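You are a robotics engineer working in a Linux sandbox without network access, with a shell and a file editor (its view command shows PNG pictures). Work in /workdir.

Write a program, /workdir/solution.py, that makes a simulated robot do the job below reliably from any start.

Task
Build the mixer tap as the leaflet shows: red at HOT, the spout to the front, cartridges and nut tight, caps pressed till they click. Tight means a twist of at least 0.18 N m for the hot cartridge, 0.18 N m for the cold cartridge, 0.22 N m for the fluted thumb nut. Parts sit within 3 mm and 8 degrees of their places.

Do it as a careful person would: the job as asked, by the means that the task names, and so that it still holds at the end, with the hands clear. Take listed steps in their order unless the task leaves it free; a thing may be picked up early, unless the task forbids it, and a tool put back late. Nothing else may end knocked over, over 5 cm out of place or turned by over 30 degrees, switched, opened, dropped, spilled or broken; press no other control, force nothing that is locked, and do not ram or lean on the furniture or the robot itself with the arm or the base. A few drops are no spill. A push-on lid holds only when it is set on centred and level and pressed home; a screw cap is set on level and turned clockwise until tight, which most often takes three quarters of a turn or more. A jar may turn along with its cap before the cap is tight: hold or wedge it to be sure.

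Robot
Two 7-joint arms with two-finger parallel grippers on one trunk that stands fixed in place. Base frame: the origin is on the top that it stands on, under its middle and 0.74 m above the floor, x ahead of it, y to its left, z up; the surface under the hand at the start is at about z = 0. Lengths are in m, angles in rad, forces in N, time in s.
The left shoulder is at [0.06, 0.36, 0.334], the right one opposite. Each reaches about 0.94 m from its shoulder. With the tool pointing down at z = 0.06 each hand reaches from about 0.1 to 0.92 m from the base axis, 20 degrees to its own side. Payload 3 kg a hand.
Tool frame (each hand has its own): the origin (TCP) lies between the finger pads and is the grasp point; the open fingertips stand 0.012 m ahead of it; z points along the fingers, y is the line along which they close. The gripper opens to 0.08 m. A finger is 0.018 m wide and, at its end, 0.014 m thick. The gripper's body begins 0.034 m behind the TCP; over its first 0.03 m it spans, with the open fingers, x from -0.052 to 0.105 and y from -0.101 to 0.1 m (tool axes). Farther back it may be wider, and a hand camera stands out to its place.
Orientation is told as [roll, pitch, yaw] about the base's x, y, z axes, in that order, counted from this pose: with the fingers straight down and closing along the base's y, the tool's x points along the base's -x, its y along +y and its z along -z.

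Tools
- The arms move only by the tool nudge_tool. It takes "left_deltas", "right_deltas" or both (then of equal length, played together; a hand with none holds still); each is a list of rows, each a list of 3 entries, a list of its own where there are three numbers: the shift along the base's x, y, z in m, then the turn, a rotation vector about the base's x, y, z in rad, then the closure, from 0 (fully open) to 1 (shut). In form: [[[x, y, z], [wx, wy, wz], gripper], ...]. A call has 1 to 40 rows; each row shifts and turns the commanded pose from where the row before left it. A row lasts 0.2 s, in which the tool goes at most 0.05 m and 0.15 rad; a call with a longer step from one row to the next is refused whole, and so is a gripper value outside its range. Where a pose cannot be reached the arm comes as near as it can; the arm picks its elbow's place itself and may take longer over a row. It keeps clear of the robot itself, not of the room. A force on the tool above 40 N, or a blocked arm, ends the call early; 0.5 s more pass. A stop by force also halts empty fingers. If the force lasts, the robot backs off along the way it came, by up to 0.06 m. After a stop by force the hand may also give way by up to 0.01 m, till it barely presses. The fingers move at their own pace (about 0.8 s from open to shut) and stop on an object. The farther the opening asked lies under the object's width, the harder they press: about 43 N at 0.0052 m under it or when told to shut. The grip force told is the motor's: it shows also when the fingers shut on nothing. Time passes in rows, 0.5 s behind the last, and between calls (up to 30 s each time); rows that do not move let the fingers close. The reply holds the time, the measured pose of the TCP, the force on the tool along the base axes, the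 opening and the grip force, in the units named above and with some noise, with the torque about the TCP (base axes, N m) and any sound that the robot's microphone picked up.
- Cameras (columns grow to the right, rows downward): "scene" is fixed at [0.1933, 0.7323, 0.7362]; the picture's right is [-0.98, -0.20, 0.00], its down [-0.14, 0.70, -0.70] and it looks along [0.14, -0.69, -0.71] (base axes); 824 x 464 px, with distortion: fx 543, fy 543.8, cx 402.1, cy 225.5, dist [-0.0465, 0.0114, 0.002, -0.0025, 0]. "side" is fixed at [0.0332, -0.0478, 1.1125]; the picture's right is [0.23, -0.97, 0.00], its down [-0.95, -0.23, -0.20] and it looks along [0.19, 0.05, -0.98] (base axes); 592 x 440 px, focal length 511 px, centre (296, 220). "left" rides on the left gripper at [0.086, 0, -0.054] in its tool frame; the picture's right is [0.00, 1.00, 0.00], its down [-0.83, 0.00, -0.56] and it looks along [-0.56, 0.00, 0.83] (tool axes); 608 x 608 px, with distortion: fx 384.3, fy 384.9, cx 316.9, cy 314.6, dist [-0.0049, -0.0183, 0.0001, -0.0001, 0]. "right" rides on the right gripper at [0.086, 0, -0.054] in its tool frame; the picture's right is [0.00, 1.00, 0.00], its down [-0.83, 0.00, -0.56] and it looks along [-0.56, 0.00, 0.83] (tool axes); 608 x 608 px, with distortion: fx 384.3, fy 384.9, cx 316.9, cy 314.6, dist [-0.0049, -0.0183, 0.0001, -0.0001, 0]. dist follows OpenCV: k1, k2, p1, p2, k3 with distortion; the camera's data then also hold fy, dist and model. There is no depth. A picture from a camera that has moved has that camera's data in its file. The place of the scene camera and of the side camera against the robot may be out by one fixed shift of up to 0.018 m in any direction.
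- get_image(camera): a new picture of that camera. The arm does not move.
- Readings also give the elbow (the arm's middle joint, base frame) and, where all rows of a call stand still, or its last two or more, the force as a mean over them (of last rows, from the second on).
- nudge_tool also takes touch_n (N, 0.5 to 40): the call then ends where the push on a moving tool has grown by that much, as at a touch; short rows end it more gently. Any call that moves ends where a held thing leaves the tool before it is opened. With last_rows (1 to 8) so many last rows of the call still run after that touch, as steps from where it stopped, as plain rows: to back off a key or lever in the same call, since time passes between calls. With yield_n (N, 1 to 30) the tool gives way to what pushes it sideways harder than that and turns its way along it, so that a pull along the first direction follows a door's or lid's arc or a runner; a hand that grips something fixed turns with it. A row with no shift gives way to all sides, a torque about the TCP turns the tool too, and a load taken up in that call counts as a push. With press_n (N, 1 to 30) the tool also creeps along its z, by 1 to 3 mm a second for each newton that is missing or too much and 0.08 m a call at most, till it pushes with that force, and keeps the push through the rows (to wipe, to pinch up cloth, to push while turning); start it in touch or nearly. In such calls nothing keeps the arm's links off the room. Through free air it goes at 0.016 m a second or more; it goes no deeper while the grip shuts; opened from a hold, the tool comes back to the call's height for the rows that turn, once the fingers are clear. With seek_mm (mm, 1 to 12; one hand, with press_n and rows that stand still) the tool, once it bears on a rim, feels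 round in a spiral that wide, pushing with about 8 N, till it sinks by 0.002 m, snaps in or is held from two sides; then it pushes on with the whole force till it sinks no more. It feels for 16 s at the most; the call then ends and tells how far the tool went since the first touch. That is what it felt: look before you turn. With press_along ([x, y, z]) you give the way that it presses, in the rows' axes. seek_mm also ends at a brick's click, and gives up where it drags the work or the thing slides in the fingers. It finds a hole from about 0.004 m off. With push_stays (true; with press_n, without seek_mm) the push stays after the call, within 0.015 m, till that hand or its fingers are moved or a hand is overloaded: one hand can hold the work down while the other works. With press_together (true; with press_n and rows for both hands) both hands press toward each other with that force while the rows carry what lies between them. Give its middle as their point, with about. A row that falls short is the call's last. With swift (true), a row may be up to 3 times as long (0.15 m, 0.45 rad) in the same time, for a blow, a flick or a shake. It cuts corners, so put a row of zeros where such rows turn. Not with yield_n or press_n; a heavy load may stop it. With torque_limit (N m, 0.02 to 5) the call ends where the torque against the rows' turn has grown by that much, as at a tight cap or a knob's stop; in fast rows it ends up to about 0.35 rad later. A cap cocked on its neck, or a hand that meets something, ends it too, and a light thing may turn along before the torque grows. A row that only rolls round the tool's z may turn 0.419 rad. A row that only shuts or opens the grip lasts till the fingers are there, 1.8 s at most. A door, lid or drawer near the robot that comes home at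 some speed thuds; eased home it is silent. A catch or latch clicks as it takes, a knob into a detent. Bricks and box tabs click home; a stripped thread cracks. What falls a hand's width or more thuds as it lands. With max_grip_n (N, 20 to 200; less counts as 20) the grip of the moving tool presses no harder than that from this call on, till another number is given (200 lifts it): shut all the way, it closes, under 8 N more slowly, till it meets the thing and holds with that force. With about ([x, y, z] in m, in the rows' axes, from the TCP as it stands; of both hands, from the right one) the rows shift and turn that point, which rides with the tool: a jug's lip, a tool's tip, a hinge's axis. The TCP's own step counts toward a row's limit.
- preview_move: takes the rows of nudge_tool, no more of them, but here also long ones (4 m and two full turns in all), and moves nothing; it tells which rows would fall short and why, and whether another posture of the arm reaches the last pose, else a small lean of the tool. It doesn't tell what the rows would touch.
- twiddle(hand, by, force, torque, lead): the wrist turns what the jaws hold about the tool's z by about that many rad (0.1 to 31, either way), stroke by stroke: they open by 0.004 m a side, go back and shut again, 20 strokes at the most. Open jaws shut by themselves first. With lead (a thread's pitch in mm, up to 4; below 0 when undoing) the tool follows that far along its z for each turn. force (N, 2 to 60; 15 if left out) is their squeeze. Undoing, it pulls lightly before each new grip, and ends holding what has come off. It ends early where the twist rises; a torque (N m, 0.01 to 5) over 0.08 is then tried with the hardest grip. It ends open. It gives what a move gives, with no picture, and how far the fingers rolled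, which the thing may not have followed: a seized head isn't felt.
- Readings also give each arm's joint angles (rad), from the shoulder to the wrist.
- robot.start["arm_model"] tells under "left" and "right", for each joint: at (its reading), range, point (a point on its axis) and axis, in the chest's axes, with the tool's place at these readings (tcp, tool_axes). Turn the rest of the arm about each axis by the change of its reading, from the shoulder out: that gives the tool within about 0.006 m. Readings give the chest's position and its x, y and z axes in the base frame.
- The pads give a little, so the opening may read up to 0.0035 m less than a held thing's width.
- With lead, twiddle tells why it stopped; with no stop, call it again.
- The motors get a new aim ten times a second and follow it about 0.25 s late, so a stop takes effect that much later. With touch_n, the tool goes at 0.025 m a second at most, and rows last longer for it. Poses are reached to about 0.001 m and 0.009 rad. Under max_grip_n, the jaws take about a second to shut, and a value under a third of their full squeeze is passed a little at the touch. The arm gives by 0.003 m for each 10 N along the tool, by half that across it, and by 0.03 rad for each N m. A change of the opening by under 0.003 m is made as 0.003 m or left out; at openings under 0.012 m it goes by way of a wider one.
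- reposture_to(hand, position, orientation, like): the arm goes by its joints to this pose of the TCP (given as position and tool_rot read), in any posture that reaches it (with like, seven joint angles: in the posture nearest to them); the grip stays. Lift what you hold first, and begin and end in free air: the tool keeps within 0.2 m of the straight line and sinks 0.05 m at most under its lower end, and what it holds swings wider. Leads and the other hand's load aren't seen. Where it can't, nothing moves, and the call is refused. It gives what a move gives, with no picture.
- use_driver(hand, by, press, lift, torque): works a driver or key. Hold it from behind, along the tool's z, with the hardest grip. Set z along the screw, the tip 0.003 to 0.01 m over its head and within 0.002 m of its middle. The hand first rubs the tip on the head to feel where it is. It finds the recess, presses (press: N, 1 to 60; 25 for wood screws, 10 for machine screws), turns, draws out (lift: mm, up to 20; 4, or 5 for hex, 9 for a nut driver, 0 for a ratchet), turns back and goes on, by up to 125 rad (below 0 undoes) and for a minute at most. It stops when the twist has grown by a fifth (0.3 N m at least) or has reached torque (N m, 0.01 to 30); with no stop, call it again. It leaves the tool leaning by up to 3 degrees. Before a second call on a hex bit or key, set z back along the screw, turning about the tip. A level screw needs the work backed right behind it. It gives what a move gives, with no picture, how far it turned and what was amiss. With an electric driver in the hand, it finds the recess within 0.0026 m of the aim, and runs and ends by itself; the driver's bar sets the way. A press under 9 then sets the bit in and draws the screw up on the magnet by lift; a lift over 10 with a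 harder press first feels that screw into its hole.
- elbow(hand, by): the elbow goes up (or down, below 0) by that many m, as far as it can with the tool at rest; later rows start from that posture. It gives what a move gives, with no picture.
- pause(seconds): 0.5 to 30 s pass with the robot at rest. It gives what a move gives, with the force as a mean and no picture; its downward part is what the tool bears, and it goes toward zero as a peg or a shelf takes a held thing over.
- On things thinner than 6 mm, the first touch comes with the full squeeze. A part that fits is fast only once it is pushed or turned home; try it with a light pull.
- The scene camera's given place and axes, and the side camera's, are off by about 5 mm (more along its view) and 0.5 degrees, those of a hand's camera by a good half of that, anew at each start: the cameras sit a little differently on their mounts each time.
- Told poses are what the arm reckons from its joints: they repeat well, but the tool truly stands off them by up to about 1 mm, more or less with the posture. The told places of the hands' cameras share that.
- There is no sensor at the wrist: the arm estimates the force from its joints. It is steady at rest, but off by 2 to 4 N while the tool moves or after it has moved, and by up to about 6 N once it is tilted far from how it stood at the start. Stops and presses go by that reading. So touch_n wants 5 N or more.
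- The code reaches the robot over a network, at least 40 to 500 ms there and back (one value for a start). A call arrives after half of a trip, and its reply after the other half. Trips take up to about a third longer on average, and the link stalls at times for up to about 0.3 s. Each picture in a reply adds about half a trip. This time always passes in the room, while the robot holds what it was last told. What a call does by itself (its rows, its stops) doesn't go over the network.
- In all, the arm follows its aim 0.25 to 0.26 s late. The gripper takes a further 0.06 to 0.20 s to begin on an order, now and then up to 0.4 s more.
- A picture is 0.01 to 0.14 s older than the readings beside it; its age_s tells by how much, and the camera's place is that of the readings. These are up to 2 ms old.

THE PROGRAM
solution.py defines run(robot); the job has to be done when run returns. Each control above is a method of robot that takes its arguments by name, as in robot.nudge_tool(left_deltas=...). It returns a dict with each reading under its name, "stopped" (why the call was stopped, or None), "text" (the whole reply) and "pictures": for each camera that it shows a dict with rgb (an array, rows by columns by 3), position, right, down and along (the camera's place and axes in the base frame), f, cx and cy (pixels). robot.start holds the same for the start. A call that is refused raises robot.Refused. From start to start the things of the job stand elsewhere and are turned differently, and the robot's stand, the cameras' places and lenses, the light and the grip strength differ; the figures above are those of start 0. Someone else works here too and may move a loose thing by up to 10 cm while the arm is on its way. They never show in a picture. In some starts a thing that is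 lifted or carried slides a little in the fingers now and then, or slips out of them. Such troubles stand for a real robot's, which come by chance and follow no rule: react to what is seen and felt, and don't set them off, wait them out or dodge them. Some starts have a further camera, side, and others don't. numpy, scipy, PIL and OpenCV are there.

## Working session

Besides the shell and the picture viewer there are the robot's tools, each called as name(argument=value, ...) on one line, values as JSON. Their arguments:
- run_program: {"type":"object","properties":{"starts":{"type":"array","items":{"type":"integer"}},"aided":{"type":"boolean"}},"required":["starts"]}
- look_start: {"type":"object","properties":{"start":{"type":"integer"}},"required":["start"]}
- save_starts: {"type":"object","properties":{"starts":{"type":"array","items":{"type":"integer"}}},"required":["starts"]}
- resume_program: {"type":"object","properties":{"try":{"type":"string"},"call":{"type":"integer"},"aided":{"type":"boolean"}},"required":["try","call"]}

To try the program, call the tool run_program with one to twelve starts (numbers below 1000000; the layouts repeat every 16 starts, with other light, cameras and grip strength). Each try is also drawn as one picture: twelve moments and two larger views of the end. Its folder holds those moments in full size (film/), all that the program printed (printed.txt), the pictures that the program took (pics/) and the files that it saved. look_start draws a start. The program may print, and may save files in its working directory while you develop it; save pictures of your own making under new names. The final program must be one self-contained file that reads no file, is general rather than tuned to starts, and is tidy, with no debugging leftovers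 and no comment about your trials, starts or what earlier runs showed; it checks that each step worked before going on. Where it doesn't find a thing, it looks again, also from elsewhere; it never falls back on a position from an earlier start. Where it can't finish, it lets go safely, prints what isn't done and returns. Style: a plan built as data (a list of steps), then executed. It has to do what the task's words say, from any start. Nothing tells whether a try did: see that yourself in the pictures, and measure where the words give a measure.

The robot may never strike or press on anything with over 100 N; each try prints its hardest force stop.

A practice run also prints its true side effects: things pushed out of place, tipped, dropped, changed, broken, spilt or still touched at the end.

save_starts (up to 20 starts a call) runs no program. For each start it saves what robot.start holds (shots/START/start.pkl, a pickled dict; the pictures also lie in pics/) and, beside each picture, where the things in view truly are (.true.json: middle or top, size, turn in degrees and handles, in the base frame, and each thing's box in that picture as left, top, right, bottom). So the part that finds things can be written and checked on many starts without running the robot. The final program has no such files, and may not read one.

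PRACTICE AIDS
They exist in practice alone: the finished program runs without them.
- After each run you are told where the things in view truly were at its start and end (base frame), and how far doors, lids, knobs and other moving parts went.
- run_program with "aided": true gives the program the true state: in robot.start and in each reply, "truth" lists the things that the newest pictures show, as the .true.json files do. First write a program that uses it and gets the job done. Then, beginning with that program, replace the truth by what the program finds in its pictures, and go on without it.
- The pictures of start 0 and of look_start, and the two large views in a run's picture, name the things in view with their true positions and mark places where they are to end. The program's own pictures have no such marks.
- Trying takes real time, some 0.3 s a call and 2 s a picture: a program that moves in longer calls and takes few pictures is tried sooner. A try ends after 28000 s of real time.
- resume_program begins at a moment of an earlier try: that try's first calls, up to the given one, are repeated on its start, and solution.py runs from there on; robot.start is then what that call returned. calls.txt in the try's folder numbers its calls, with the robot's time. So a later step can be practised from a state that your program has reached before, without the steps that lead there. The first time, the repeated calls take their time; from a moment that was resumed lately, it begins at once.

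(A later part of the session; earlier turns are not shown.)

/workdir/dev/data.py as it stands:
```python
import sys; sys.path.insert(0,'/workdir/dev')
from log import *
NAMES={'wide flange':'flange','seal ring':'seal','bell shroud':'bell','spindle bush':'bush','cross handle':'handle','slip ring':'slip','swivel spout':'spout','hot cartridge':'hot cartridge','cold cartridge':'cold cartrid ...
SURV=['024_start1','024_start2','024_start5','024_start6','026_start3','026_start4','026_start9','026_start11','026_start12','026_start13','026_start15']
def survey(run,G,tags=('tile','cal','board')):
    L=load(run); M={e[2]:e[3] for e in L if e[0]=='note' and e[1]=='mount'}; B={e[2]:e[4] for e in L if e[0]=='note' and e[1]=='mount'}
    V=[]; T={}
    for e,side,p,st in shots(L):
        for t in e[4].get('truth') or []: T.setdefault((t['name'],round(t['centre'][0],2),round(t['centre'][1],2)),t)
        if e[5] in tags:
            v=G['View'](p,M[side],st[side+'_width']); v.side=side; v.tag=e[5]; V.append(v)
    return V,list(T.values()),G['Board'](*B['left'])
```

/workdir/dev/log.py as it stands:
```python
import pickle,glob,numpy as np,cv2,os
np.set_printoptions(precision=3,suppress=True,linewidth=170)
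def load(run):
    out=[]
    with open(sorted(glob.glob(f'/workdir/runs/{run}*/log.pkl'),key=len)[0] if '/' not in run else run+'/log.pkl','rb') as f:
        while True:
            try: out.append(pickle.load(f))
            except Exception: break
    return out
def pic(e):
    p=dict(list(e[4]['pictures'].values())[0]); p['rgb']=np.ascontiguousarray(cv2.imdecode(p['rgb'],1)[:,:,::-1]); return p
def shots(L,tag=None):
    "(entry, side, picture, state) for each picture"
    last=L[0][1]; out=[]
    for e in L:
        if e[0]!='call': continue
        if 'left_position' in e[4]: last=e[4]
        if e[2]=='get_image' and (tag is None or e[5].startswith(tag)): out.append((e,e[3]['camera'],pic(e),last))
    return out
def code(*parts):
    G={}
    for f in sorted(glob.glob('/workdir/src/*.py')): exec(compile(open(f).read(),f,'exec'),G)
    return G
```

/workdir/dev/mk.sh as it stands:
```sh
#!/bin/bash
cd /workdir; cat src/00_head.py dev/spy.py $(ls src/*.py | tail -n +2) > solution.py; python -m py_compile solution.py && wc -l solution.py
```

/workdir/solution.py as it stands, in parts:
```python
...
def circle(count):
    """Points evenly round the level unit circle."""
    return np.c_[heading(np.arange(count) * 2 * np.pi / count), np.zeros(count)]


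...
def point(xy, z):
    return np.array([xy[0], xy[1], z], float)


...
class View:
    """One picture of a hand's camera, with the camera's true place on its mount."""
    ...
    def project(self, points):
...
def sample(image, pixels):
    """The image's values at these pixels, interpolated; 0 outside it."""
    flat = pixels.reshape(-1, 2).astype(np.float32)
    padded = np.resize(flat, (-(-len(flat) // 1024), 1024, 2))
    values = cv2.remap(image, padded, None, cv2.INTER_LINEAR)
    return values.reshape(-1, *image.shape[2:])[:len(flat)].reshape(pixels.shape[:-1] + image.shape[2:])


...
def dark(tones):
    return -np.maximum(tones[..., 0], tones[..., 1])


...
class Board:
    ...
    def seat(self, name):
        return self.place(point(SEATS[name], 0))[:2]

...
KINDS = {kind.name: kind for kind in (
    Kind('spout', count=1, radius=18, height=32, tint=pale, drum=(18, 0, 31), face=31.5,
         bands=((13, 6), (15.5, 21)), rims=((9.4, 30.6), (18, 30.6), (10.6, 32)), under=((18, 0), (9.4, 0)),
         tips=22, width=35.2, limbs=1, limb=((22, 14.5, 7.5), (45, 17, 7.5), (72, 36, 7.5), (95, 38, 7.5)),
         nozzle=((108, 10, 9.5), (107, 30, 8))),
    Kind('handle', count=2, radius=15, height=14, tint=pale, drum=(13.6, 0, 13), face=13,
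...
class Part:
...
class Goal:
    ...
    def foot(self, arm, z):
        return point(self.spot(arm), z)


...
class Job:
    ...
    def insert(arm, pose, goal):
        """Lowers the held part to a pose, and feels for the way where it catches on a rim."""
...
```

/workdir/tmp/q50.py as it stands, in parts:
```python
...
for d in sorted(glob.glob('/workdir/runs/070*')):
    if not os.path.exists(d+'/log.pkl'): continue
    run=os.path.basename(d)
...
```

```bash
cd /workdir && python dev/notes.py 071_start140 | cut -c1-150; bash dev/mk.sh && rm -rf tmp/src_D && cp -r src tmp/src_D
```

```text
56 sift seal 1.07>1.09 [206, 580, 23] t36 
56 plan seal left [204, 585, 34] yaw 2.1 lean 0.8 ASIDE
66 in seal 0.3/1.0
82 sift seal 1.18>0.90 [261, 723, 3] t0 
82 plan seal left [261, 723, 14] yaw -1.4 lean 0 
94 in seal 51.6/51.4
105 pinch 0.029
115 pinch 0.029
120 plan hot cartridge left [182, 539, 35] yaw 1.3 lean 0.65 
125 pre hot cartridge [182, 538, 6] [184, 543, 6] face 0.81 
131 in hot cartridge 45.8/45.0
2679 solution.py
```

run_program(starts=[148,149,150,151,152,153,154,155,156,157,158,159])

```text
start 148: the program ran to its end; ended at 1294 s after 552 calls; force stops 0; side effects: none; picture: runs/072_start148/film.png
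truly, at the start (base frame, m): wide flange middle [0.468, 0.189, 0.005], turned -57.0 degrees; seal ring middle [0.296, 0.247, 0.027], turned -111.0 degrees; bell shroud middle [0.546, 0.327, 0.022], turned -167.0 degrees; spindle bush middle [0.377, 0.143, 0.006], turned 14.0 degrees; cross handle middle [0.106, 0.161, 0.007], turned 90.0 degrees; slip ring middle [0.258, 0.146, 0.027], turned -111.0 degrees; wide flange middle [0.527, -0.059, 0.005], turned 75.0 degrees; seal ring middle [0.284, -0.31, 0.027], turned -107.0 degrees; bell shroud middle [0.127, -0.237, 0.022], turned 49.0 degrees; spindle bush middle [0.411, -0.342, 0.006], turned 165.0 degrees; cross handle middle [0.427, -0.235, 0.007], turned 5.0 degrees; slip ring middle [0.252, -0.413, 0.027], turned -107.0 degrees; swivel spout middle [0.205, -0.076, 0.023], turned -102.0 degrees; hot cartridge middle [0.277, 0.197, 0.034], turned -111.0 degrees; index cap middle [0.377, 0.302, 0.006], turned -60.0 degrees; cold cartridge middle [0.268, -0.361, 0.034], turned -107.0 degrees
truly, at the end (base frame, m): wide flange middle [0.369, 0.048, 0.029], turned 3.0 degrees; seal ring middle [0.37, 0.048, 0.049], turned -120.0 degrees; bell shroud middle [0.37, 0.048, 0.056], turned 133.0 degrees; spindle bush middle [0.37, 0.048, 0.083], turned -6.0 degrees; cross handle middle [0.37, 0.048, 0.084], turned 90.0 degrees; slip ring middle [0.37, -0.03, 0.043], turned -122.0 degrees; wide flange middle [0.369, -0.108, 0.029], turned 76.0 degrees; seal ring middle [0.37, -0.108, 0.049], turned -79.0 degrees; bell shroud middle [0.37, -0.108, 0.056], turned -14.0 degrees; spindle bush middle [0.37, -0.108, 0.083], turned -149.0 degrees; cross handle middle [0.369, -0.109, 0.084], turned -1.0 degrees; slip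 ring middle [0.37, -0.03, 0.079], turned -45.0 degrees; swivel spout middle [0.32, -0.03, 0.068], turned -91.0 degrees; hot cartridge middle [0.37, 0.048, 0.069], turned -136.0 degrees; index cap middle [0.37, 0.048, 0.098], turned -60.0 degrees; cold cartridge middle [0.37, -0.108, 0.069], turned -116.0 degrees
The tap is built.
real 1129 cpu 61

start 149: the program ran to its end; ended at 1458 s after 593 calls; force stops 1, the hardest at 40 N; side effects: none; picture: runs/072_start149/film.png
truly, at the start (base frame, m): wide flange middle [0.171, 0.204, 0.005], turned 156.0 degrees; seal ring middle [0.177, 0.513, 0.027], turned -80.0 degrees; bell shroud middle [0.61, 0.438, 0.022], turned -27.0 degrees; spindle bush middle [0.184, 0.317, 0.006], turned 105.0 degrees; cross handle middle [0.186, 0.625, 0.007], turned 39.0 degrees; slip ring middle [0.197, 0.407, 0.027], turned -80.0 degrees; wide flange middle [0.517, 0.111, 0.005], turned 136.0 degrees; seal ring middle [0.241, -0.081, 0.027], turned -93.0 degrees; bell shroud middle [0.368, -0.206, 0.022], turned 93.0 degrees; spindle bush middle [0.351, -0.11, 0.006], turned -149.0 degrees; cross handle middle [0.11, -0.024, 0.007], turned -108.0 degrees; slip ring middle [0.235, -0.189, 0.027], turned -93.0 degrees; swivel spout middle [0.261, 0.273, 0.023], turned -161.0 degrees; hot cartridge middle [0.187, 0.46, 0.034], turned -80.0 degrees; index cap middle [0.464, 0.431, 0.006], turned 58.0 degrees; cold cartridge middle [0.238, -0.135, 0.034], turned -93.0 degrees
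truly, at the end (base frame, m): wide flange middle [0.37, 0.092, 0.029], turned -164.0 degrees; seal ring middle [0.37, 0.248, 0.049], turned -99.0 degrees; bell shroud middle [0.369, 0.247, 0.056], turned -48.0 degrees; spindle bush middle [0.37, 0.092, 0.083], turned 47.0 degrees; cross handle middle [0.371, 0.092, 0.084], turned -90.0 degrees; slip ring middle [0.37, 0.17, 0.043], turned -103.0 degrees; wide flange middle [0.369, 0.248, 0.029], turned 156.0 degrees; seal ring middle [0.37, 0.092, 0.049], turned -60.0 degrees; bell shroud middle [0.369, 0.092, 0.056], turned 92.0 degrees; spindle bush middle [0.37, 0.248, 0.083], turned -127.0 degrees; cross handle middle [0.37, 0.248, 0.084], turned -179.0 degrees; slip ring middle [0.37, 0.169, 0.079], turned -45.0 degrees; swivel spout middle [0.32, 0.17, 0.068], turned -91.0 degrees; hot cartridge middle [0.37, 0.248, 0.069], turned -116.0 degrees; index cap middle [0.37, 0.248, 0.098], turned 18.0 degrees; cold cartridge middle [0.37, 0.092, 0.069], turned -57.0 degrees
While trying to set the bush on the cold seat: the bush slipped out of the left hand.
While trying to set the handle on the hot seat: the right arm finds no clear way.
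The tap is built.
real 1320 cpu 85

start 150: the program ran to its end; ended at 1394 s after 581 calls; force stops 0; side effects: none; picture: runs/072_start150/film.png
truly, at the start (base frame, m): wide flange middle [0.089, -0.06, 0.005], turned 22.0 degrees; seal ring middle [0.262, 0.041, 0.027], turned -58.0 degrees; bell shroud middle [0.35, 0.212, 0.022], turned 37.0 degrees; spindle bush middle [0.396, 0.033, 0.006], turned 159.0 degrees; cross handle middle [0.154, 0.128, 0.007], turned -114.0 degrees; slip ring middle [0.319, -0.051, 0.027], turned -58.0 degrees; wide flange middle [0.509, -0.31, 0.005], turned 3.0 degrees; seal ring middle [0.145, -0.471, 0.027], turned -60.0 degrees; bell shroud middle [0.538, -0.496, 0.022], turned -91.0 degrees; spindle bush middle [0.295, -0.251, 0.006], turned 46.0 degrees; cross handle middle [0.494, -0.103, 0.007], turned -5.0 degrees; slip ring middle [0.199, -0.565, 0.027], turned -60.0 degrees; swivel spout middle [0.212, -0.244, 0.023], turned -23.0 degrees; hot cartridge middle [0.29, -0.005, 0.034], turned -58.0 degrees; index cap middle [0.275, 0.11, 0.006], turned 27.0 degrees; cold cartridge middle [0.172, -0.518, 0.034], turned -60.0 degrees
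truly, at the end (base frame, m): wide flange middle [0.369, -0.308, 0.029], turned 41.0 degrees; seal ring middle [0.37, -0.152, 0.049], turned -81.0 degrees; bell shroud middle [0.369, -0.152, 0.056], turned 18.0 degrees; spindle bush middle [0.37, -0.308, 0.083], turned 161.0 degrees; cross handle middle [0.37, -0.308, 0.084], turned 1.0 degrees; slip ring middle [0.369, -0.23, 0.043], turned -62.0 degrees; wide flange middle [0.37, -0.153, 0.029], turned 2.0 degrees; bell shroud middle [0.369, -0.308, 0.056], turned -93.0 degrees; spindle bush middle [0.37, -0.152, 0.083], turned 46.0 degrees; cross handle middle [0.37, -0.153, 0.084], turned 0.0 degrees; slip ring middle [0.371, -0.23, 0.079], turned 15.0 degrees; swivel spout middle [0.32, -0.23, 0.068], turned -90.0 degrees; hot cartridge middle [0.37, -0.152, 0.069], turned -77.0 degrees; index cap middle [0.37, -0.152, 0.098], turned 6.0 degrees; index cap middle [0.37, -0.308, 0.098], turned 115.0 degrees; fluted thumb nut middle [0.37, -0.23, 0.092], turned 35.0 degrees
While trying to set the nut on the middle seat: the nut slipped out of the right hand.
The tap is built.
real 1232 cpu 72

start 151: the program ran to its end; ended at 885 s after 484 calls; force stops 3, the hardest at 47 N; side effects: none; picture: runs/072_start151/film.png
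truly, at the start (base frame, m): wide flange middle [0.604, 0.268, 0.005], turned -113.0 degrees; seal ring middle [0.332, 0.317, 0.027], turned -101.0 degrees; bell shroud middle [0.474, 0.06, 0.022], turned 34.0 degrees; spindle bush middle [0.281, 0.388, 0.006], turned 38.0 degrees; cross handle middle [0.472, 0.183, 0.007], turned 170.0 degrees; slip ring middle [0.31, 0.211, 0.027], turned -101.0 degrees; seal ring middle [0.334, -0.294, 0.027], turned -83.0 degrees; bell shroud middle [0.459, -0.181, 0.022], turned 135.0 degrees; spindle bush middle [0.213, -0.186, 0.006], turned 87.0 degrees; cross handle middle [0.44, -0.296, 0.007], turned -113.0 degrees; slip ring middle [0.347, -0.401, 0.027], turned -83.0 degrees; swivel spout middle [0.281, -0.001, 0.023], turned -4.0 degrees; hot cartridge middle [0.321, 0.264, 0.034], turned -101.0 degrees; index cap middle [0.41, 0.291, 0.006], turned -101.0 degrees; cold cartridge middle [0.34, -0.348, 0.034], turned -83.0 degrees; index cap middle [0.534, -0.369, 0.006], turned -113.0 degrees
truly, at the end (base frame, m): wide flange middle [0.37, -0.108, 0.029], turned -131.0 degrees; seal ring middle [0.37, 0.048, 0.049], turned -61.0 degrees; bell shroud middle [0.474, 0.06, 0.022], turned 34.0 degrees; spindle bush middle [0.281, 0.388, 0.006], turned 38.0 degrees; cross handle middle [0.472, 0.183, 0.007], turned 170.0 degrees; slip ring middle [0.31, 0.211, 0.027], turned -101.0 degrees; wide flange middle [0.37, 0.048, 0.029], turned 123.0 degrees; seal ring middle [0.37, -0.108, 0.049], turned -58.0 degrees; bell shroud middle [0.459, -0.181, 0.022], turned 135.0 degrees; spindle bush middle [0.213, -0.186, 0.006], turned 87.0 degrees; cross handle middle [0.44, -0.296, 0.007], turned -113.0 degrees; slip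 ring middle [0.347, -0.401, 0.027], turned -83.0 degrees; swivel spout middle [0.281, -0.001, 0.023], turned -4.0 degrees; hot cartridge middle [0.321, 0.264, 0.034], turned -101.0 degrees; index cap middle [0.41, 0.291, 0.006], turned -101.0 degrees; cold cartridge middle [0.34, -0.348, 0.034], turned -83.0 degrees
While trying to centre the seal on the cold seat: the seal does not sit as it should.
While trying to centre the seal on the cold seat: the seal does not sit as it should.
While trying to centre the seal on the cold seat: the seal does not sit as it should.
While trying to centre the seal on the cold seat: the seal does not sit as it should.
While trying to centre the seal on the cold seat: the seal does not sit as it should.
While trying to centre the seal on the cold seat: the seal does not sit as it should.
While trying to centre the seal on the cold seat: the seal does not sit as it should.
While trying to set the seal on the cold seat: the left arm was stopped on its way.
While trying to set the seal on the cold seat: the left arm was stopped on its way.
While trying to centre the seal on the cold seat: the seal does not sit as it should.
Not done: set the seal on the cold seat; centre the seal on the cold seat; set the hot cartridge on the hot seat; tighten the part on the hot seat; set the cold cartridge on the cold seat; tighten the part on the cold seat; set the bell on the hot seat; set the bell on the cold seat; set the bush on the hot seat; set the bush on the cold seat; set the handle on the hot seat; press the part on the hot seat home; set the handle on the cold seat; press the part on the cold seat home; set the red cap on the hot seat; press the part on the hot seat home; set the blue cap on the cold seat; press the part on the cold seat home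; set the slip ring on the middle seat; set the spout on the middle seat; set the slip ring on the middle seat; set the nut on the middle seat; turn the spout to the front; tighten the part on the middle seat; check that the spout has stayed at the front.
real 718 cpu 48

start 152: the program ran to its end; ended at 1570 s after 682 calls; force stops 1, the hardest at 40 N; side effects: none; picture: runs/072_start152/film.png
truly, at the start (base frame, m): wide flange middle [0.49, 0.124, 0.005], turned -44.0 degrees; seal ring middle [0.191, 0.401, 0.027], turned -67.0 degrees; bell shroud middle [0.62, 0.4, 0.022], turned -36.0 degrees; spindle bush middle [0.375, 0.293, 0.006], turned -75.0 degrees; cross handle middle [0.217, 0.554, 0.007], turned -147.0 degrees; slip ring middle [0.233, 0.302, 0.027], turned -67.0 degrees; wide flange middle [0.482, 0.298, 0.005], turned 15.0 degrees; seal ring middle [0.167, -0.007, 0.027], turned -100.0 degrees; bell shroud middle [0.227, -0.288, 0.022], turned -129.0 degrees; spindle bush middle [0.382, -0.079, 0.006], turned 17.0 degrees; cross handle middle [0.495, -0.152, 0.007], turned -100.0 degrees; slip ring middle [0.148, -0.114, 0.027], turned -100.0 degrees; swivel spout middle [0.244, 0.172, 0.023], turned -7.0 degrees; hot cartridge middle [0.212, 0.352, 0.034], turned -67.0 degrees; index cap middle [0.477, 0.398, 0.006], turned 52.0 degrees; cold cartridge middle [0.158, -0.06, 0.034], turned -100.0 degrees
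truly, at the end (base frame, m): wide flange middle [0.369, 0.197, 0.029], turned -45.0 degrees; seal ring middle [0.37, 0.198, 0.049], turned -102.0 degrees; bell shroud middle [0.369, 0.198, 0.056], turned -75.0 degrees; spindle bush middle [0.37, 0.198, 0.084], turned -94.0 degrees; cross handle middle [0.37, 0.043, 0.084], turned 91.0 degrees; slip ring middle [0.37, 0.12, 0.043], turned -83.0 degrees; wide flange middle [0.37, 0.042, 0.029], turned 15.0 degrees; bell shroud middle [0.369, 0.043, 0.056], turned -155.0 degrees; spindle bush middle [0.37, 0.042, 0.083], turned 37.0 degrees; cross handle middle [0.369, 0.198, 0.084], turned -90.0 degrees; slip ring middle [0.371, 0.12, 0.079], turned -126.0 degrees; swivel spout middle [0.32, 0.12, 0.068], turned -91.0 degrees; hot cartridge middle [0.37, 0.198, 0.069], turned -58.0 degrees; index cap middle [0.37, 0.198, 0.098], turned 30.0 degrees; index cap middle [0.37, 0.042, 0.098], turned 70.0 degrees; fluted thumb nut middle [0.37, 0.12, 0.092], turned -175.0 degrees
While trying to set the flange on the hot seat: the jaws did not close on the flange as they should.
While trying to set the bell on the cold seat: the bell slipped out of the left hand.
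While trying to set the spout on the middle seat: the spout slipped out of the right hand.
While trying to set the spout on the middle seat: the spout slipped out of the right hand.
The tap is built.
real 1365 cpu 117

start 153: the program ran to its end; ended at 1712 s after 670 calls; force stops 0; side effects: none; picture: runs/072_start153/film.png
truly, at the start (base frame, m): wide flange middle [0.38, 0.299, 0.005], turned 111.0 degrees; seal ring middle [0.252, 0.405, 0.027], turned -70.0 degrees; bell shroud middle [0.493, 0.202, 0.022], turned 119.0 degrees; spindle bush middle [0.478, 0.461, 0.006], turned -91.0 degrees; cross handle middle [0.053, 0.215, 0.007], turned -93.0 degrees; slip ring middle [0.289, 0.304, 0.027], turned -70.0 degrees; wide flange middle [0.158, 0.122, 0.005], turned -34.0 degrees; seal ring middle [0.277, -0.206, 0.027], turned -123.0 degrees; bell shroud middle [0.515, -0.243, 0.022], turned 115.0 degrees; spindle bush middle [0.469, -0.18, 0.006], turned 151.0 degrees; cross handle middle [0.489, -0.032, 0.007], turned -111.0 degrees; slip ring middle [0.218, -0.297, 0.027], turned -123.0 degrees; swivel spout middle [0.257, 0.152, 0.023], turned -7.0 degrees; hot cartridge middle [0.271, 0.355, 0.034], turned -70.0 degrees; index cap middle [0.445, 0.304, 0.006], turned -52.0 degrees; cold cartridge middle [0.248, -0.251, 0.034], turned -123.0 degrees
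truly, at the end (base frame, m): wide flange middle [0.369, 0.148, 0.029], turned 111.0 degrees; seal ring middle [0.37, 0.148, 0.049], turned -141.0 degrees; bell shroud middle [0.369, 0.148, 0.056], turned 120.0 degrees; spindle bush middle [0.37, 0.148, 0.083], turned -150.0 degrees; cross handle middle [0.37, -0.009, 0.084], turned -89.0 degrees; slip ring middle [0.37, 0.069, 0.043], turned -163.0 degrees; wide flange middle [0.369, -0.008, 0.029], turned -34.0 degrees; seal ring middle [0.37, -0.008, 0.049], turned -101.0 degrees; bell shroud middle [0.37, -0.009, 0.056], turned 95.0 degrees; spindle bush middle [0.37, -0.008, 0.083], turned 130.0 degrees; cross handle middle [0.37, 0.147, 0.084], turned -90.0 degrees; slip ring middle [0.371, 0.07, 0.079], turned -145.0 degrees; swivel spout middle [0.32, 0.069, 0.068], turned -90.0 degrees; hot cartridge middle [0.37, 0.148, 0.069], turned 41.0 degrees; index cap middle [0.37, 0.148, 0.098], turned -72.0 degrees; cold cartridge middle [0.37, -0.008, 0.069], turned -97.0 degrees
While trying to set the hot cartridge on the hot seat: the hot cartridge slipped out of the left hand.
While trying to set the slip ring on the middle seat: the slip ring is not where it was.
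The tap is built.
real 1465 cpu 108

start 154: the program ran to its end; ended at 1468 s after 640 calls; force stops 1, the hardest at 40 N; side effects: none; picture: runs/072_start154/film.png
truly, at the start (base frame, m): wide flange middle [0.229, 0.339, 0.005], turned 174.0 degrees; seal ring middle [0.317, 0.31, 0.027], turned -74.0 degrees; bell shroud middle [0.23, 0.2, 0.022], turned 17.0 degrees; spindle bush middle [0.219, -0.057, 0.006], turned 94.0 degrees; cross handle middle [0.152, 0.062, 0.007], turned -163.0 degrees; slip ring middle [0.347, 0.206, 0.027], turned -74.0 degrees; wide flange middle [0.226, -0.486, 0.005], turned -173.0 degrees; seal ring middle [0.244, -0.258, 0.027], turned -97.0 degrees; bell shroud middle [0.168, -0.169, 0.022], turned -162.0 degrees; spindle bush middle [0.455, -0.385, 0.006], turned 38.0 degrees; cross handle middle [0.45, -0.198, 0.007], turned 111.0 degrees; slip ring middle [0.232, -0.365, 0.027], turned -97.0 degrees; swivel spout middle [0.24, 0.067, 0.023], turned -1.0 degrees; hot cartridge middle [0.332, 0.258, 0.034], turned -74.0 degrees; index cap middle [0.409, 0.228, 0.006], turned -35.0 degrees; cold cartridge middle [0.238, -0.311, 0.034], turned -97.0 degrees
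truly, at the end (base frame, m): wide flange middle [0.37, 0.048, 0.029], turned -125.0 degrees; seal ring middle [0.37, -0.108, 0.049], turned -162.0 degrees; bell shroud middle [0.371, 0.048, 0.056], turned -5.0 degrees; spindle bush middle [0.37, 0.049, 0.083], turned 55.0 degrees; cross handle middle [0.37, 0.049, 0.084], turned -89.0 degrees; slip ring middle [0.369, -0.03, 0.043], turned -24.0 degrees; wide flange middle [0.369, -0.108, 0.029], turned -152.0 degrees; seal ring middle [0.37, 0.048, 0.049], turned -80.0 degrees; bell shroud middle [0.37, -0.108, 0.056], turned 138.0 degrees; spindle bush middle [0.37, -0.109, 0.083], turned 61.0 degrees; cross handle middle [0.371, -0.109, 0.084], turned 90.0 degrees; slip ring middle [0.371, -0.03, 0.079], turned -84.0 degrees; swivel spout middle [0.32, -0.032, 0.068], turned -88.0 degrees; hot cartridge middle [0.37, 0.048, 0.069], turned -97.0 degrees; index cap middle [0.37, 0.048, 0.098], turned -115.0 degrees; cold cartridge middle [0.37, -0.108, 0.069], turned -116.0 degrees
While trying to set the seal on the hot seat: the seal slipped out of the right hand.
While trying to set the blue cap on the cold seat: the jaws did not close on the blue cap as they should.
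The tap is built.
real 1342 cpu 89

start 155: the program ran to its end; ended at 1358 s after 631 calls; force stops 1, the hardest at 40 N; side effects: none; picture: runs/072_start155/film.png
truly, at the start (base frame, m): wide flange middle [0.451, 0.049, 0.005], turned -172.0 degrees; seal ring middle [0.345, 0.17, 0.027], turned -97.0 degrees; bell shroud middle [0.532, 0.045, 0.022], turned -122.0 degrees; spindle bush middle [0.267, 0.075, 0.006], turned -112.0 degrees; cross handle middle [0.141, 0.162, 0.007], turned -108.0 degrees; slip ring middle [0.332, 0.063, 0.027], turned -97.0 degrees; wide flange middle [0.488, -0.039, 0.005], turned -177.0 degrees; seal ring middle [0.181, -0.249, 0.027], turned -82.0 degrees; bell shroud middle [0.204, -0.167, 0.022], turned 125.0 degrees; spindle bush middle [0.189, -0.436, 0.006], turned 29.0 degrees; cross handle middle [0.5, -0.341, 0.007], turned -113.0 degrees; slip ring middle [0.195, -0.356, 0.027], turned -82.0 degrees; swivel spout middle [0.226, -0.054, 0.023], turned 46.0 degrees; hot cartridge middle [0.338, 0.116, 0.034], turned -97.0 degrees; index cap middle [0.5, 0.159, 0.006], turned -93.0 degrees; cold cartridge middle [0.188, -0.303, 0.034], turned -82.0 degrees
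truly, at the end (base frame, m): wide flange middle [0.37, -0.208, 0.029], turned 168.0 degrees; seal ring middle [0.37, -0.052, 0.049], turned -81.0 degrees; bell shroud middle [0.37, -0.208, 0.056], turned -157.0 degrees; spindle bush middle [0.37, -0.052, 0.083], turned -111.0 degrees; cross handle middle [0.37, -0.053, 0.084], turned -88.0 degrees; slip ring middle [0.369, -0.13, 0.043], turned -122.0 degrees; wide flange middle [0.369, -0.052, 0.029], turned -177.0 degrees; seal ring middle [0.37, -0.208, 0.049], turned -99.0 degrees; bell shroud middle [0.37, -0.052, 0.056], turned 145.0 degrees; spindle bush middle [0.37, -0.209, 0.083], turned 90.0 degrees; cross handle middle [0.37, -0.209, 0.084], turned -90.0 degrees; slip ring middle [0.371, -0.13, 0.079], turned -66.0 degrees; swivel spout middle [0.32, -0.132, 0.068], turned -89.0 degrees; hot cartridge middle [0.37, -0.052, 0.069], turned -117.0 degrees; index cap middle [0.37, -0.052, 0.098], turned -133.0 degrees; cold cartridge middle [0.37, -0.208, 0.069], turned 124.0 degrees
While trying to set the cold cartridge on the cold seat: the cold cartridge slipped out of the right hand.
While trying to set the bell on the hot seat: the bell is not where it was.
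While trying to set the bell on the cold seat: the bell slipped out of the left hand.
The tap is built.
real 1223 cpu 80

start 156: the program ran to its end; ended at 1384 s after 635 calls; force stops 0; side effects: none; picture: runs/072_start156/film.png
truly, at the start (base frame, m): wide flange middle [0.182, 0.711, 0.005], turned 38.0 degrees; seal ring middle [0.197, 0.593, 0.027], turned -104.0 degrees; bell shroud middle [0.479, 0.618, 0.022], turned 31.0 degrees; spindle bush middle [0.479, 0.426, 0.006], turned -64.0 degrees; cross handle middle [0.377, 0.495, 0.007], turned -106.0 degrees; slip ring middle [0.17, 0.489, 0.027], turned -104.0 degrees; wide flange middle [0.4, 0.025, 0.005], turned -94.0 degrees; seal ring middle [0.174, 0.12, 0.027], turned -75.0 degrees; bell shroud middle [0.303, 0.012, 0.022], turned 165.0 degrees; spindle bush middle [0.417, 0.105, 0.006], turned -148.0 degrees; cross handle middle [0.224, -0.087, 0.007], turned 179.0 degrees; slip ring middle [0.202, 0.016, 0.027], turned -75.0 degrees; swivel spout middle [0.239, 0.348, 0.023], turned 179.0 degrees; hot cartridge middle [0.183, 0.541, 0.034], turned -104.0 degrees; index cap middle [0.308, 0.553, 0.006], turned -78.0 degrees; cold cartridge middle [0.188, 0.068, 0.034], turned -75.0 degrees
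truly, at the end (base frame, m): wide flange middle [0.37, 0.191, 0.029], turned -42.0 degrees; seal ring middle [0.37, 0.192, 0.049], turned 158.0 degrees; bell shroud middle [0.37, 0.347, 0.056], turned 26.0 degrees; spindle bush middle [0.37, 0.348, 0.083], turned 96.0 degrees; cross handle middle [0.37, 0.349, 0.084], turned 180.0 degrees; slip ring middle [0.37, 0.27, 0.043], turned 140.0 degrees; wide flange middle [0.37, 0.348, 0.029], turned -112.0 degrees; seal ring middle [0.37, 0.347, 0.049], turned 99.0 degrees; bell shroud middle [0.37, 0.192, 0.056], turned -174.0 degrees; spindle bush middle [0.37, 0.192, 0.083], turned -129.0 degrees; cross handle middle [0.369, 0.192, 0.084], turned -180.0 degrees; slip ring middle [0.371, 0.27, 0.079], turned -84.0 degrees; swivel spout middle [0.32, 0.27, 0.068], turned -91.0 degrees; hot cartridge middle [0.37, 0.348, 0.069], turned -175.0 degrees; index cap middle [0.37, 0.348, 0.098], turned -117.0 degrees; cold cartridge middle [0.37, 0.192, 0.069], turned -56.0 degrees
While trying to set the cold cartridge on the cold seat: the cold cartridge lies otherwise than it seemed.
While trying to set the bell on the hot seat: the bell slipped out of the left hand.
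While trying to set the bush on the cold seat: the hand met something on its way down to the bush.
While trying to set the handle on the hot seat: the handle is not where it was.
While trying to set the slip ring on the middle seat: the left hand cannot bring the slip ring to its place.
While trying to set the spout on the middle seat: the spout slipped out of the left hand.
The tap is built.
real 1274 cpu 84

start 157: the program ran to its end; ended at 1404 s after 555 calls; force stops 1, the hardest at 40 N; side effects: none; picture: runs/072_start157/film.png
truly, at the start (base frame, m): wide flange middle [0.52, -0.066, 0.005], turned -106.0 degrees; seal ring middle [0.091, 0.139, 0.027], turned -61.0 degrees; bell shroud middle [0.114, -0.074, 0.022], turned 33.0 degrees; spindle bush middle [0.417, 0.056, 0.006], turned -101.0 degrees; cross handle middle [0.358, 0.128, 0.007], turned -23.0 degrees; slip ring middle [0.143, 0.044, 0.027], turned -61.0 degrees; wide flange middle [0.378, -0.597, 0.005], turned -1.0 degrees; seal ring middle [0.247, -0.35, 0.027], turned -121.0 degrees; bell shroud middle [0.112, -0.159, 0.022], turned 53.0 degrees; spindle bush middle [0.461, -0.127, 0.006], turned 143.0 degrees; cross handle middle [0.526, -0.167, 0.007], turned 168.0 degrees; slip ring middle [0.192, -0.443, 0.027], turned -121.0 degrees; swivel spout middle [0.235, -0.042, 0.023], turned 5.0 degrees; hot cartridge middle [0.117, 0.092, 0.034], turned -61.0 degrees; index cap middle [0.365, 0.059, 0.006], turned -93.0 degrees; cold cartridge middle [0.22, -0.396, 0.034], turned -121.0 degrees
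truly, at the end (base frame, m): wide flange middle [0.369, -0.052, 0.029], turned -106.0 degrees; seal ring middle [0.37, -0.208, 0.049], turned -101.0 degrees; bell shroud middle [0.369, -0.052, 0.056], turned 14.0 degrees; spindle bush middle [0.37, -0.052, 0.083], turned -102.0 degrees; cross handle middle [0.37, -0.053, 0.084], turned -1.0 degrees; slip ring middle [0.37, -0.13, 0.043], turned -43.0 degrees; wide flange middle [0.37, -0.208, 0.029], turned 59.0 degrees; seal ring middle [0.37, -0.052, 0.049], turned -83.0 degrees; bell shroud middle [0.371, -0.208, 0.056], turned -26.0 degrees; spindle bush middle [0.37, -0.208, 0.083], turned 146.0 degrees; cross handle middle [0.371, -0.209, 0.084], turned -180.0 degrees; slip ring middle [0.371, -0.13, 0.079], turned -84.0 degrees; swivel spout middle [0.32, -0.132, 0.068], turned -89.0 degrees; hot cartridge middle [0.37, -0.052, 0.069], turned -17.0 degrees; index cap middle [0.37, -0.052, 0.098], turned -93.0 degrees; cold cartridge middle [0.37, -0.208, 0.069], turned -119.0 degrees
The tap is built.
real 1298 cpu 67

start 158: the program ran to its end; ended at 1388 s after 538 calls; force stops 1, the hardest at 40 N; side effects: none; picture: runs/072_start158/film.png
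truly, at the start (base frame, m): wide flange middle [0.111, 0.19, 0.005], turned -9.0 degrees; seal ring middle [0.254, 0.228, 0.027], turned -87.0 degrees; bell shroud middle [0.128, -0.138, 0.022], turned 107.0 degrees; spindle bush middle [0.353, 0.273, 0.006], turned -100.0 degrees; cross handle middle [0.504, -0.074, 0.007], turned 67.0 degrees; slip ring middle [0.26, 0.12, 0.027], turned -87.0 degrees; wide flange middle [0.443, -0.544, 0.005], turned -131.0 degrees; seal ring middle [0.255, -0.295, 0.027], turned -75.0 degrees; bell shroud middle [0.484, -0.218, 0.022], turned -11.0 degrees; spindle bush middle [0.142, -0.204, 0.006], turned -54.0 degrees; cross handle middle [0.383, -0.376, 0.007], turned -72.0 degrees; slip ring middle [0.282, -0.399, 0.027], turned -75.0 degrees; swivel spout middle [0.244, -0.104, 0.023], turned -5.0 degrees; hot cartridge middle [0.257, 0.174, 0.034], turned -87.0 degrees; index cap middle [0.485, 0.133, 0.006], turned 83.0 degrees; cold cartridge middle [0.269, -0.347, 0.034], turned -75.0 degrees
truly, at the end (base frame, m): wide flange middle [0.37, -0.052, 0.029], turned 71.0 degrees; seal ring middle [0.37, -0.208, 0.049], turned -139.0 degrees; bell shroud middle [0.37, -0.208, 0.056], turned 67.0 degrees; spindle bush middle [0.37, -0.208, 0.083], turned -140.0 degrees; cross handle middle [0.37, -0.053, 0.084], turned 89.0 degrees; slip ring middle [0.369, -0.13, 0.043], turned -82.0 degrees; wide flange middle [0.369, -0.208, 0.029], turned -51.0 degrees; seal ring middle [0.37, -0.052, 0.049], turned -100.0 degrees; bell shroud middle [0.369, -0.052, 0.056], turned -31.0 degrees; spindle bush middle [0.37, -0.052, 0.083], turned -117.0 degrees; cross handle middle [0.37, -0.208, 0.084], turned 0.0 degrees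; slip ring middle [0.371, -0.13, 0.079], turned -25.0 degrees; swivel spout middle [0.32, -0.131, 0.068], turned -89.0 degrees; hot cartridge middle [0.37, -0.052, 0.069], turned -116.0 degrees; index cap middle [0.37, -0.052, 0.098], turned 103.0 degrees; cold cartridge middle [0.37, -0.208, 0.069], turned -57.0 degrees
While trying to set the flange on the cold seat: the flange is not where it was.
The tap is built.
real 1254 cpu 69

start 159: the program ran to its end; ended at 1222 s after 533 calls; force stops 2, the hardest at 40 N; side effects: none; picture: runs/072_start159/film.png
truly, at the start (base frame, m): wide flange middle [0.494, 0.064, 0.005], turned -15.0 degrees; seal ring middle [0.262, 0.457, 0.027], turned -84.0 degrees; bell shroud middle [0.104, 0.235, 0.022], turned -35.0 degrees; spindle bush middle [0.366, 0.354, 0.006], turned 43.0 degrees; cross handle middle [0.496, 0.167, 0.007], turned -168.0 degrees; slip ring middle [0.274, 0.35, 0.027], turned -84.0 degrees; wide flange middle [0.302, -0.409, 0.005], turned -165.0 degrees; seal ring middle [0.351, -0.12, 0.027], turned -92.0 degrees; bell shroud middle [0.269, -0.258, 0.022], turned 87.0 degrees; spindle bush middle [0.171, -0.179, 0.006], turned -92.0 degrees; cross handle middle [0.502, -0.058, 0.007], turned -6.0 degrees; slip ring middle [0.348, -0.228, 0.027], turned -92.0 degrees; swivel spout middle [0.228, 0.142, 0.023], turned 128.0 degrees; hot cartridge middle [0.268, 0.403, 0.034], turned -84.0 degrees; index cap middle [0.41, 0.389, 0.006], turned -72.0 degrees; cold cartridge middle [0.35, -0.174, 0.034], turned -92.0 degrees
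truly, at the end (base frame, m): wide flange middle [0.37, 0.148, 0.029], turned -16.0 degrees; seal ring middle [0.37, -0.008, 0.049], turned 180.0 degrees; bell shroud middle [0.369, 0.149, 0.056], turned 25.0 degrees; spindle bush middle [0.37, 0.148, 0.083], turned 8.0 degrees; cross handle middle [0.37, 0.148, 0.084], turned -180.0 degrees; slip ring middle [0.37, 0.069, 0.043], turned -71.0 degrees; wide flange middle [0.369, -0.008, 0.029], turned -165.0 degrees; seal ring middle [0.37, 0.148, 0.049], turned -81.0 degrees; bell shroud middle [0.369, -0.008, 0.056], turned 105.0 degrees; spindle bush middle [0.37, -0.008, 0.083], turned -152.0 degrees; cross handle middle [0.369, -0.008, 0.084], turned 0.0 degrees; slip ring middle [0.371, 0.07, 0.079], turned -64.0 degrees; swivel spout middle [0.32, 0.069, 0.068], turned -90.0 degrees; hot cartridge middle [0.37, 0.148, 0.069], turned -56.0 degrees; index cap middle [0.37, 0.148, 0.098], turned -93.0 degrees; cold cartridge middle [0.37, -0.008, 0.069], turned -99.0 degrees
The tap is built.
real 1125 cpu 70
```

```bash
cd /workdir; grep -n "def seal_sits" -B2 -A32 src/*.py | cut -d- -f3- | cut -c1-130; grep -n "def face_shows" -A16 src/30_parts.py; python dev/notes.py 072_start151 | cut -c1-120 | sed -n 7,24p; ls runs/072_start151/pics | grep png | sed -n '22,60p' | tr '\n' ' '
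```

```text
src/35_edges.py:54:def seal_sits(view, part):
    """Whether the brass ring of a seat shows all round, with black rubber round it."""
    rings = np.multiply.outer([8, 9, 10, 11, 13.5], circle(24))
    tones = sample(view.tones, view.project(part.foot + MM * (rings + 4.2 * UP)))
    return (tones[:4, :, 0] - tones[:4, :, 2]).max(0).min() > 0.12 and np.median(-dark(tones[4])) < 0.92


def ring_sits(views, foot):
    """Whether a slip ring hides the foot of the brass post, which the chrome under it would mirror."""
    shown = 0
    for view in views:
        near_side = foot + point(8.8 * MM * heading(bearing(view.origin - foot)), 0)
        shown = shown + golden(sample(view.tones, view.project(near_side + np.outer([0, 0.012], UP))))
    return bool(views) and shown[0] < 0.35 * shown[1]


def face_shows(view, part):
    """How well the upper face of a part stands out where it is taken to be, from -1 to 1."""
    kind, ring = part.kind, circle(24)
    on, off = np.moveaxis(part.foot + MM * (np.multiply.outer(kind.bands, ring) + kind.face * UP), 1, 0)
    seen = view.sees(on) & view.sees(off)
    scores = contrast(kind, *(kind.tint(sample(view.tones, view.project(points))) for points in (on, off)))
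    return float(np.min(np.sum(scores * seen, 1) / (seen.sum(1) + 1)))


108 plan seal right [333, 319, 37] yaw 1.4 lean 0 
120 in seal 46.3/46.0
131 pinch 0.0288
141 pinch 0.0288
146 plan seal left [335, -295, 37] yaw -0.7 lean 0 
160 FORCE insert seal l passed its limit at 40 N (the readings
161 in seal 46.5/46.0
172 pinch 0.0292
182 pinch 0.0292
187 TROUBLE the seal does not sit as it should
187 plan seal left [371, -107, 58] yaw -0.6 lean 0 
201 in seal 47.0/46.0
212 pinch 0.0292
222 pinch 0.0292
227 TROUBLE the seal does not sit as it should
227 plan seal left [371, -107, 58] yaw -0.6 lean 0 
240 in seal 46.5/46.0
251 pinch 0.0292
050_left.png 052_left.png 055_left.png 057_left.png 060_left.png 062_left.png 065_left.png 067_left.png 071_right.png 074_right.png 076_right.png 079_right.png 083_left.png 085_left.png 088_left.png 097_right.png 107_right.png 117_left.png 132_left.png 141_right.png 152_right.png 175_right.png 184_left.png 197_left.png 220_left.png 228_left.png 241_left.png 263_left.png 271_left.png 283_left.png 305_left.png 312_left.png 324_left.png 347_left.png 354_left.png 366_left.png 388_left.png 395_left.png 407_left.png 
```

```bash
cd /workdir && cat dev/data.py | head -40; grep -n "^class View" -A32 src/20_view.py | cut -d- -f2- | cut -c1-130; grep -n "def dark\|def golden\|def pale" -A3 src/*.py | cut -d- -f3-; python dev/show.py 072_start151 157 162 | cut -c1-250;  python dev/notes.py 072_start151 | grep FORCE | cut -c1-100
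```

```text
import sys; sys.path.insert(0,'/workdir/dev')
from log import *
NAMES={'wide flange':'flange','seal ring':'seal','bell shroud':'bell','spindle bush':'bush','cross handle':'handle','slip ring':'slip','swivel spout':'spout','hot cartridge':'hot cartridge','cold cartridge':'cold cartridge','index cap':'cap','fluted thumb nut':'nut'}
SURV=['024_start1','024_start2','024_start5','024_start6','026_start3','026_start4','026_start9','026_start11','026_start12','026_start13','026_start15']
def survey(run,G,tags=('tile','cal','board')):
    L=load(run); M={e[2]:e[3] for e in L if e[0]=='note' and e[1]=='mount'}; B={e[2]:e[4] for e in L if e[0]=='note' and e[1]=='mount'}
    V=[]; T={}
    for e,side,p,st in shots(L):
        for t in e[4].get('truth') or []: T.setdefault((t['name'],round(t['centre'][0],2),round(t['centre'][1],2)),t)
        if e[5] in tags:
            v=G['View'](p,M[side],st[side+'_width']); v.side=side; v.tag=e[5]; V.append(v)
    return V,list(T.values()),G['Board'](*B['left'])
3:class View:
    """One picture of a hand's camera, with the camera's true place on its mount."""

    def __init__(self, picture, mount, opening, arm=None, pose=None):
        self.rgb = picture['rgb']
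        self.opening, self.arm, self.pose = opening, arm, pose
        self.focal = float(picture['f']), float(picture.get('fy', picture['f']))
        self.centre = float(picture['cx']), float(picture['cy'])
        self.lens = [float(k) for k in picture.get('dist', [0] * 5)]
        told = np.array([picture['right'], picture['down'], picture['along']]).T
        self.told_axes = Rotation.from_matrix(told).as_matrix()
        self.told_origin = np.array(picture['position'])
        self.tints = {}
        self.remount(mount)

    def remount(self, mount):
        self.origin = self.told_origin + self.told_axes @ mount[:3]
        self.axes = self.told_axes @ Rotation.from_rotvec(mount[3:]).as_matrix()

    def from_tool(self, points):
        """Points given in the tool's frame, in the base frame."""
        camera = np.array([[0, 1, 0], np.cross(CAMERA_ALONG, [0, 1, 0]), CAMERA_ALONG])
        return self.told_origin + (points - CAMERA_AT) @ (self.told_axes @ camera).T

    @cached_property
    def tones(self):
        """The colours, balanced on the white of the fingers and scaled so that a middling one is 1."""
        tones = cv2.GaussianBlur(np.sqrt(self.rgb.astype(np.float32) / 255), (0, 0), 0.6)
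        aside = self.opening / 2 + np.array([17, 19, 21]) * MM
        white = np.median(sample(tones, self.project(self.from_tool(
            grid([8 * MM], np.r_[aside, -aside], np.array([-24, -22, -20]) * MM)))), 0)
        balance = np.clip(white / max(white[1], 1e-3), 0.88, 1.08)
        return tones / (balance * np.median(tones[::4, ::4, 1])).astype(np.float32)
src/20_view.py:140:def pale(tones):
    return 2 * np.minimum(tones[..., 0], tones[..., 2]) - tones[..., 1]


src/20_view.py:144:def dark(tones):
    return -np.maximum(tones[..., 0], tones[..., 1])


src/20_view.py:148:def golden(tones):
    return np.minimum(tones[..., 0], tones[..., 1]) - tones[..., 2]


157 301s nudge l carry seal  [370.4, -107.3, 68.6] [-0.004, 0.0, -0.597] F [0.2, 1.3, 1.3] w 0.0284 18.4
158 303s nudge l insert seal {'touch_n': 6} [370.5, -107.4, 62.0] [-0.004, 0.0, -0.597] F [0.7, 0.6, 1.7] w 0.0284 18.7 stopped in row 6 (left hand): the force on the tool changed by as much as was asked; the commanded pose now li
159 304s nudge l insert seal {'touch_n': 9} [370.5, -107.5, 61.6] [-0.004, 0.002, -0.597] F [0.2, 0.7, 1.4] w 0.0284 19.1 stopped in row 3 (left hand): the force on the tool changed by as much as was asked; the commanded pose now li
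160 309s nudge l insert seal {'press_n': 10, 'seek_mm': 4} [369.8, -110.4, 60.0] [0.003, 0.0, -0.605] F [0.4, 1.1, 1.4] w 0.0284 18.7 the left tool went since the first touch: [-0.0009, -0.0028, -0.0014] stopped in row 3 (left hand): the force on the
161 310s nudge l insert seal {'touch_n': 9} [369.8, -110.7, 58.7] [0.003, 0.0, -0.605] F [0.2, 0.7, 0.6] w 0.0284 18.7
   NOTE in seal 0.0465 0.046
162 312s nudge l insert seal  [369.7, -110.7, 58.6] [0.003, 0.0, -0.605] F [0.0, 0.5, 0.4] w 0.0384 0.0
160 FORCE insert seal l passed its limit at 40 N (the readings
432 FORCE carry seal l passed its limit at 44 N (the readings
434 FORCE carry seal l passed its limit at 47 N (the readings
```

```bash
cd /workdir && cat > tmp/q52.py <<'EOF'
import sys,glob,os,pickle; sys.path.insert(0,'/workdir/dev'); sys.path.insert(0,'/workdir')
from data import *
import solution as S, cv2
from multiprocessing import Pool
def one(run):
    L=load(run); M={}; out=[]; B={}
    step=None
    for e in L[1:]:
        if e[0]=='note' and e[1]=='mount': M[e[2]]=e[3]; B[e[2]]=e[4]
    steps={}
    for e in L[1:]:
        if e[0]=='note' and e[1]=='step': step=e[2]
        if e[0]=='call': steps[e[1]]=step
    for e,side,p,st in shots(L):
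        if e[5]=='centred' and side in M and steps[e[1]] and steps[e[1]].startswith('centre'):
            v=S.View(p,M[side],st[side+'_width'])
            b=S.Board(*B[side]); seat='hot' if 'hot' in steps[e[1]] else 'cold'
            part=S.Part(S.KINDS['seal'],S.point(b.seat(seat),0.046))
            rings=np.multiply.outer([8,9,10,11,13.5],S.circle(24))
            t=S.sample(v.tones,v.project(part.foot+S.MM*(rings+4.2*S.UP)))
            br=(t[:4,:,0]-t[:4,:,2]).max(0)
            c=v.project(part.foot[None]+0.004*S.UP)[0].astype(int)
            crop=cv2.resize(p['rgb'][c[1]-60:c[1]+60,c[0]-60:c[0]+60,::-1],(240,240))
            out.append((run,e[1],side,round(float(br.min()),2),round(float(np.median(br)),2),round(float(np.median(-S.dark(t[4]))),2),round(float(np.median(t[:4,:,0].max(0))),2),crop))
    return out
runs=[os.path.basename(d) for d in sorted(glob.glob('/workdir/runs/0[4567]*')) if os.path.exists(d+'/log.pkl') and int(os.path.basename(d)[:3])>=47]
with Pool(6) as P: R=sum(P.map(one,runs),[])
pickle.dump(R,open('tmp/seals.pkl','wb'))
print(len(R))
a=sorted(R,key=lambda r:r[3])[:14]; b=sorted(R,key=lambda r:-r[5])[:10]
for r in a+b: print(*r[:7])
ims=[r[7].copy() for r in a+b]
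for im,r in zip(ims,a+b): cv2.putText(im,f'{r[0][:3]}/{r[0][9:]} {r[3]} {r[5]}',(2,14),0,0.5,(0,255,0),1)
cv2.imwrite('tmp/seals.png',cv2.resize(np.vstack([np.hstack(ims[i:i+6]) for i in range(0,24,6)]),None,fx=0.8,fy=0.8))
EOF
OMP_NUM_THREADS=1 python tmp/q52.py
```

```text
124
072_start151 481 left -0.0 0.41 0.84 1.02
072_start151 303 left 0.01 0.4 0.88 1.03
072_start151 185 left 0.02 0.42 0.72 1.0
072_start151 225 left 0.02 0.41 0.78 1.0
072_start151 342 left 0.03 0.41 0.84 1.03
072_start151 420 left 0.04 0.42 0.7 1.02
072_start151 381 left 0.05 0.43 0.76 1.02
072_start151 264 left 0.06 0.43 0.7 0.99
063_start75 111 left 0.17 0.49 0.69 1.06
047_start50 131 left 0.18 0.51 0.69 1.13
070_start139 111 left 0.2 0.52 0.7 1.11
072_start152 166 right 0.22 0.52 0.72 1.29
070_start141 165 left 0.24 0.51 0.67 1.01
047_start49 137 left 0.27 0.54 0.71 1.2
072_start151 303 left 0.01 0.4 0.88 1.03
072_start151 342 left 0.03 0.41 0.84 1.03
072_start151 481 left -0.0 0.41 0.84 1.02
072_start151 225 left 0.02 0.41 0.78 1.0
053_start60 115 right 0.4 0.58 0.77 1.33
072_start151 381 left 0.05 0.43 0.76 1.02
072_start156 114 right 0.41 0.59 0.76 1.3
047_start44 203 right 0.46 0.59 0.75 1.31
070_start140 114 right 0.42 0.57 0.75 1.27
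047_start53 186 left 0.28 0.59 0.74 1.33
```

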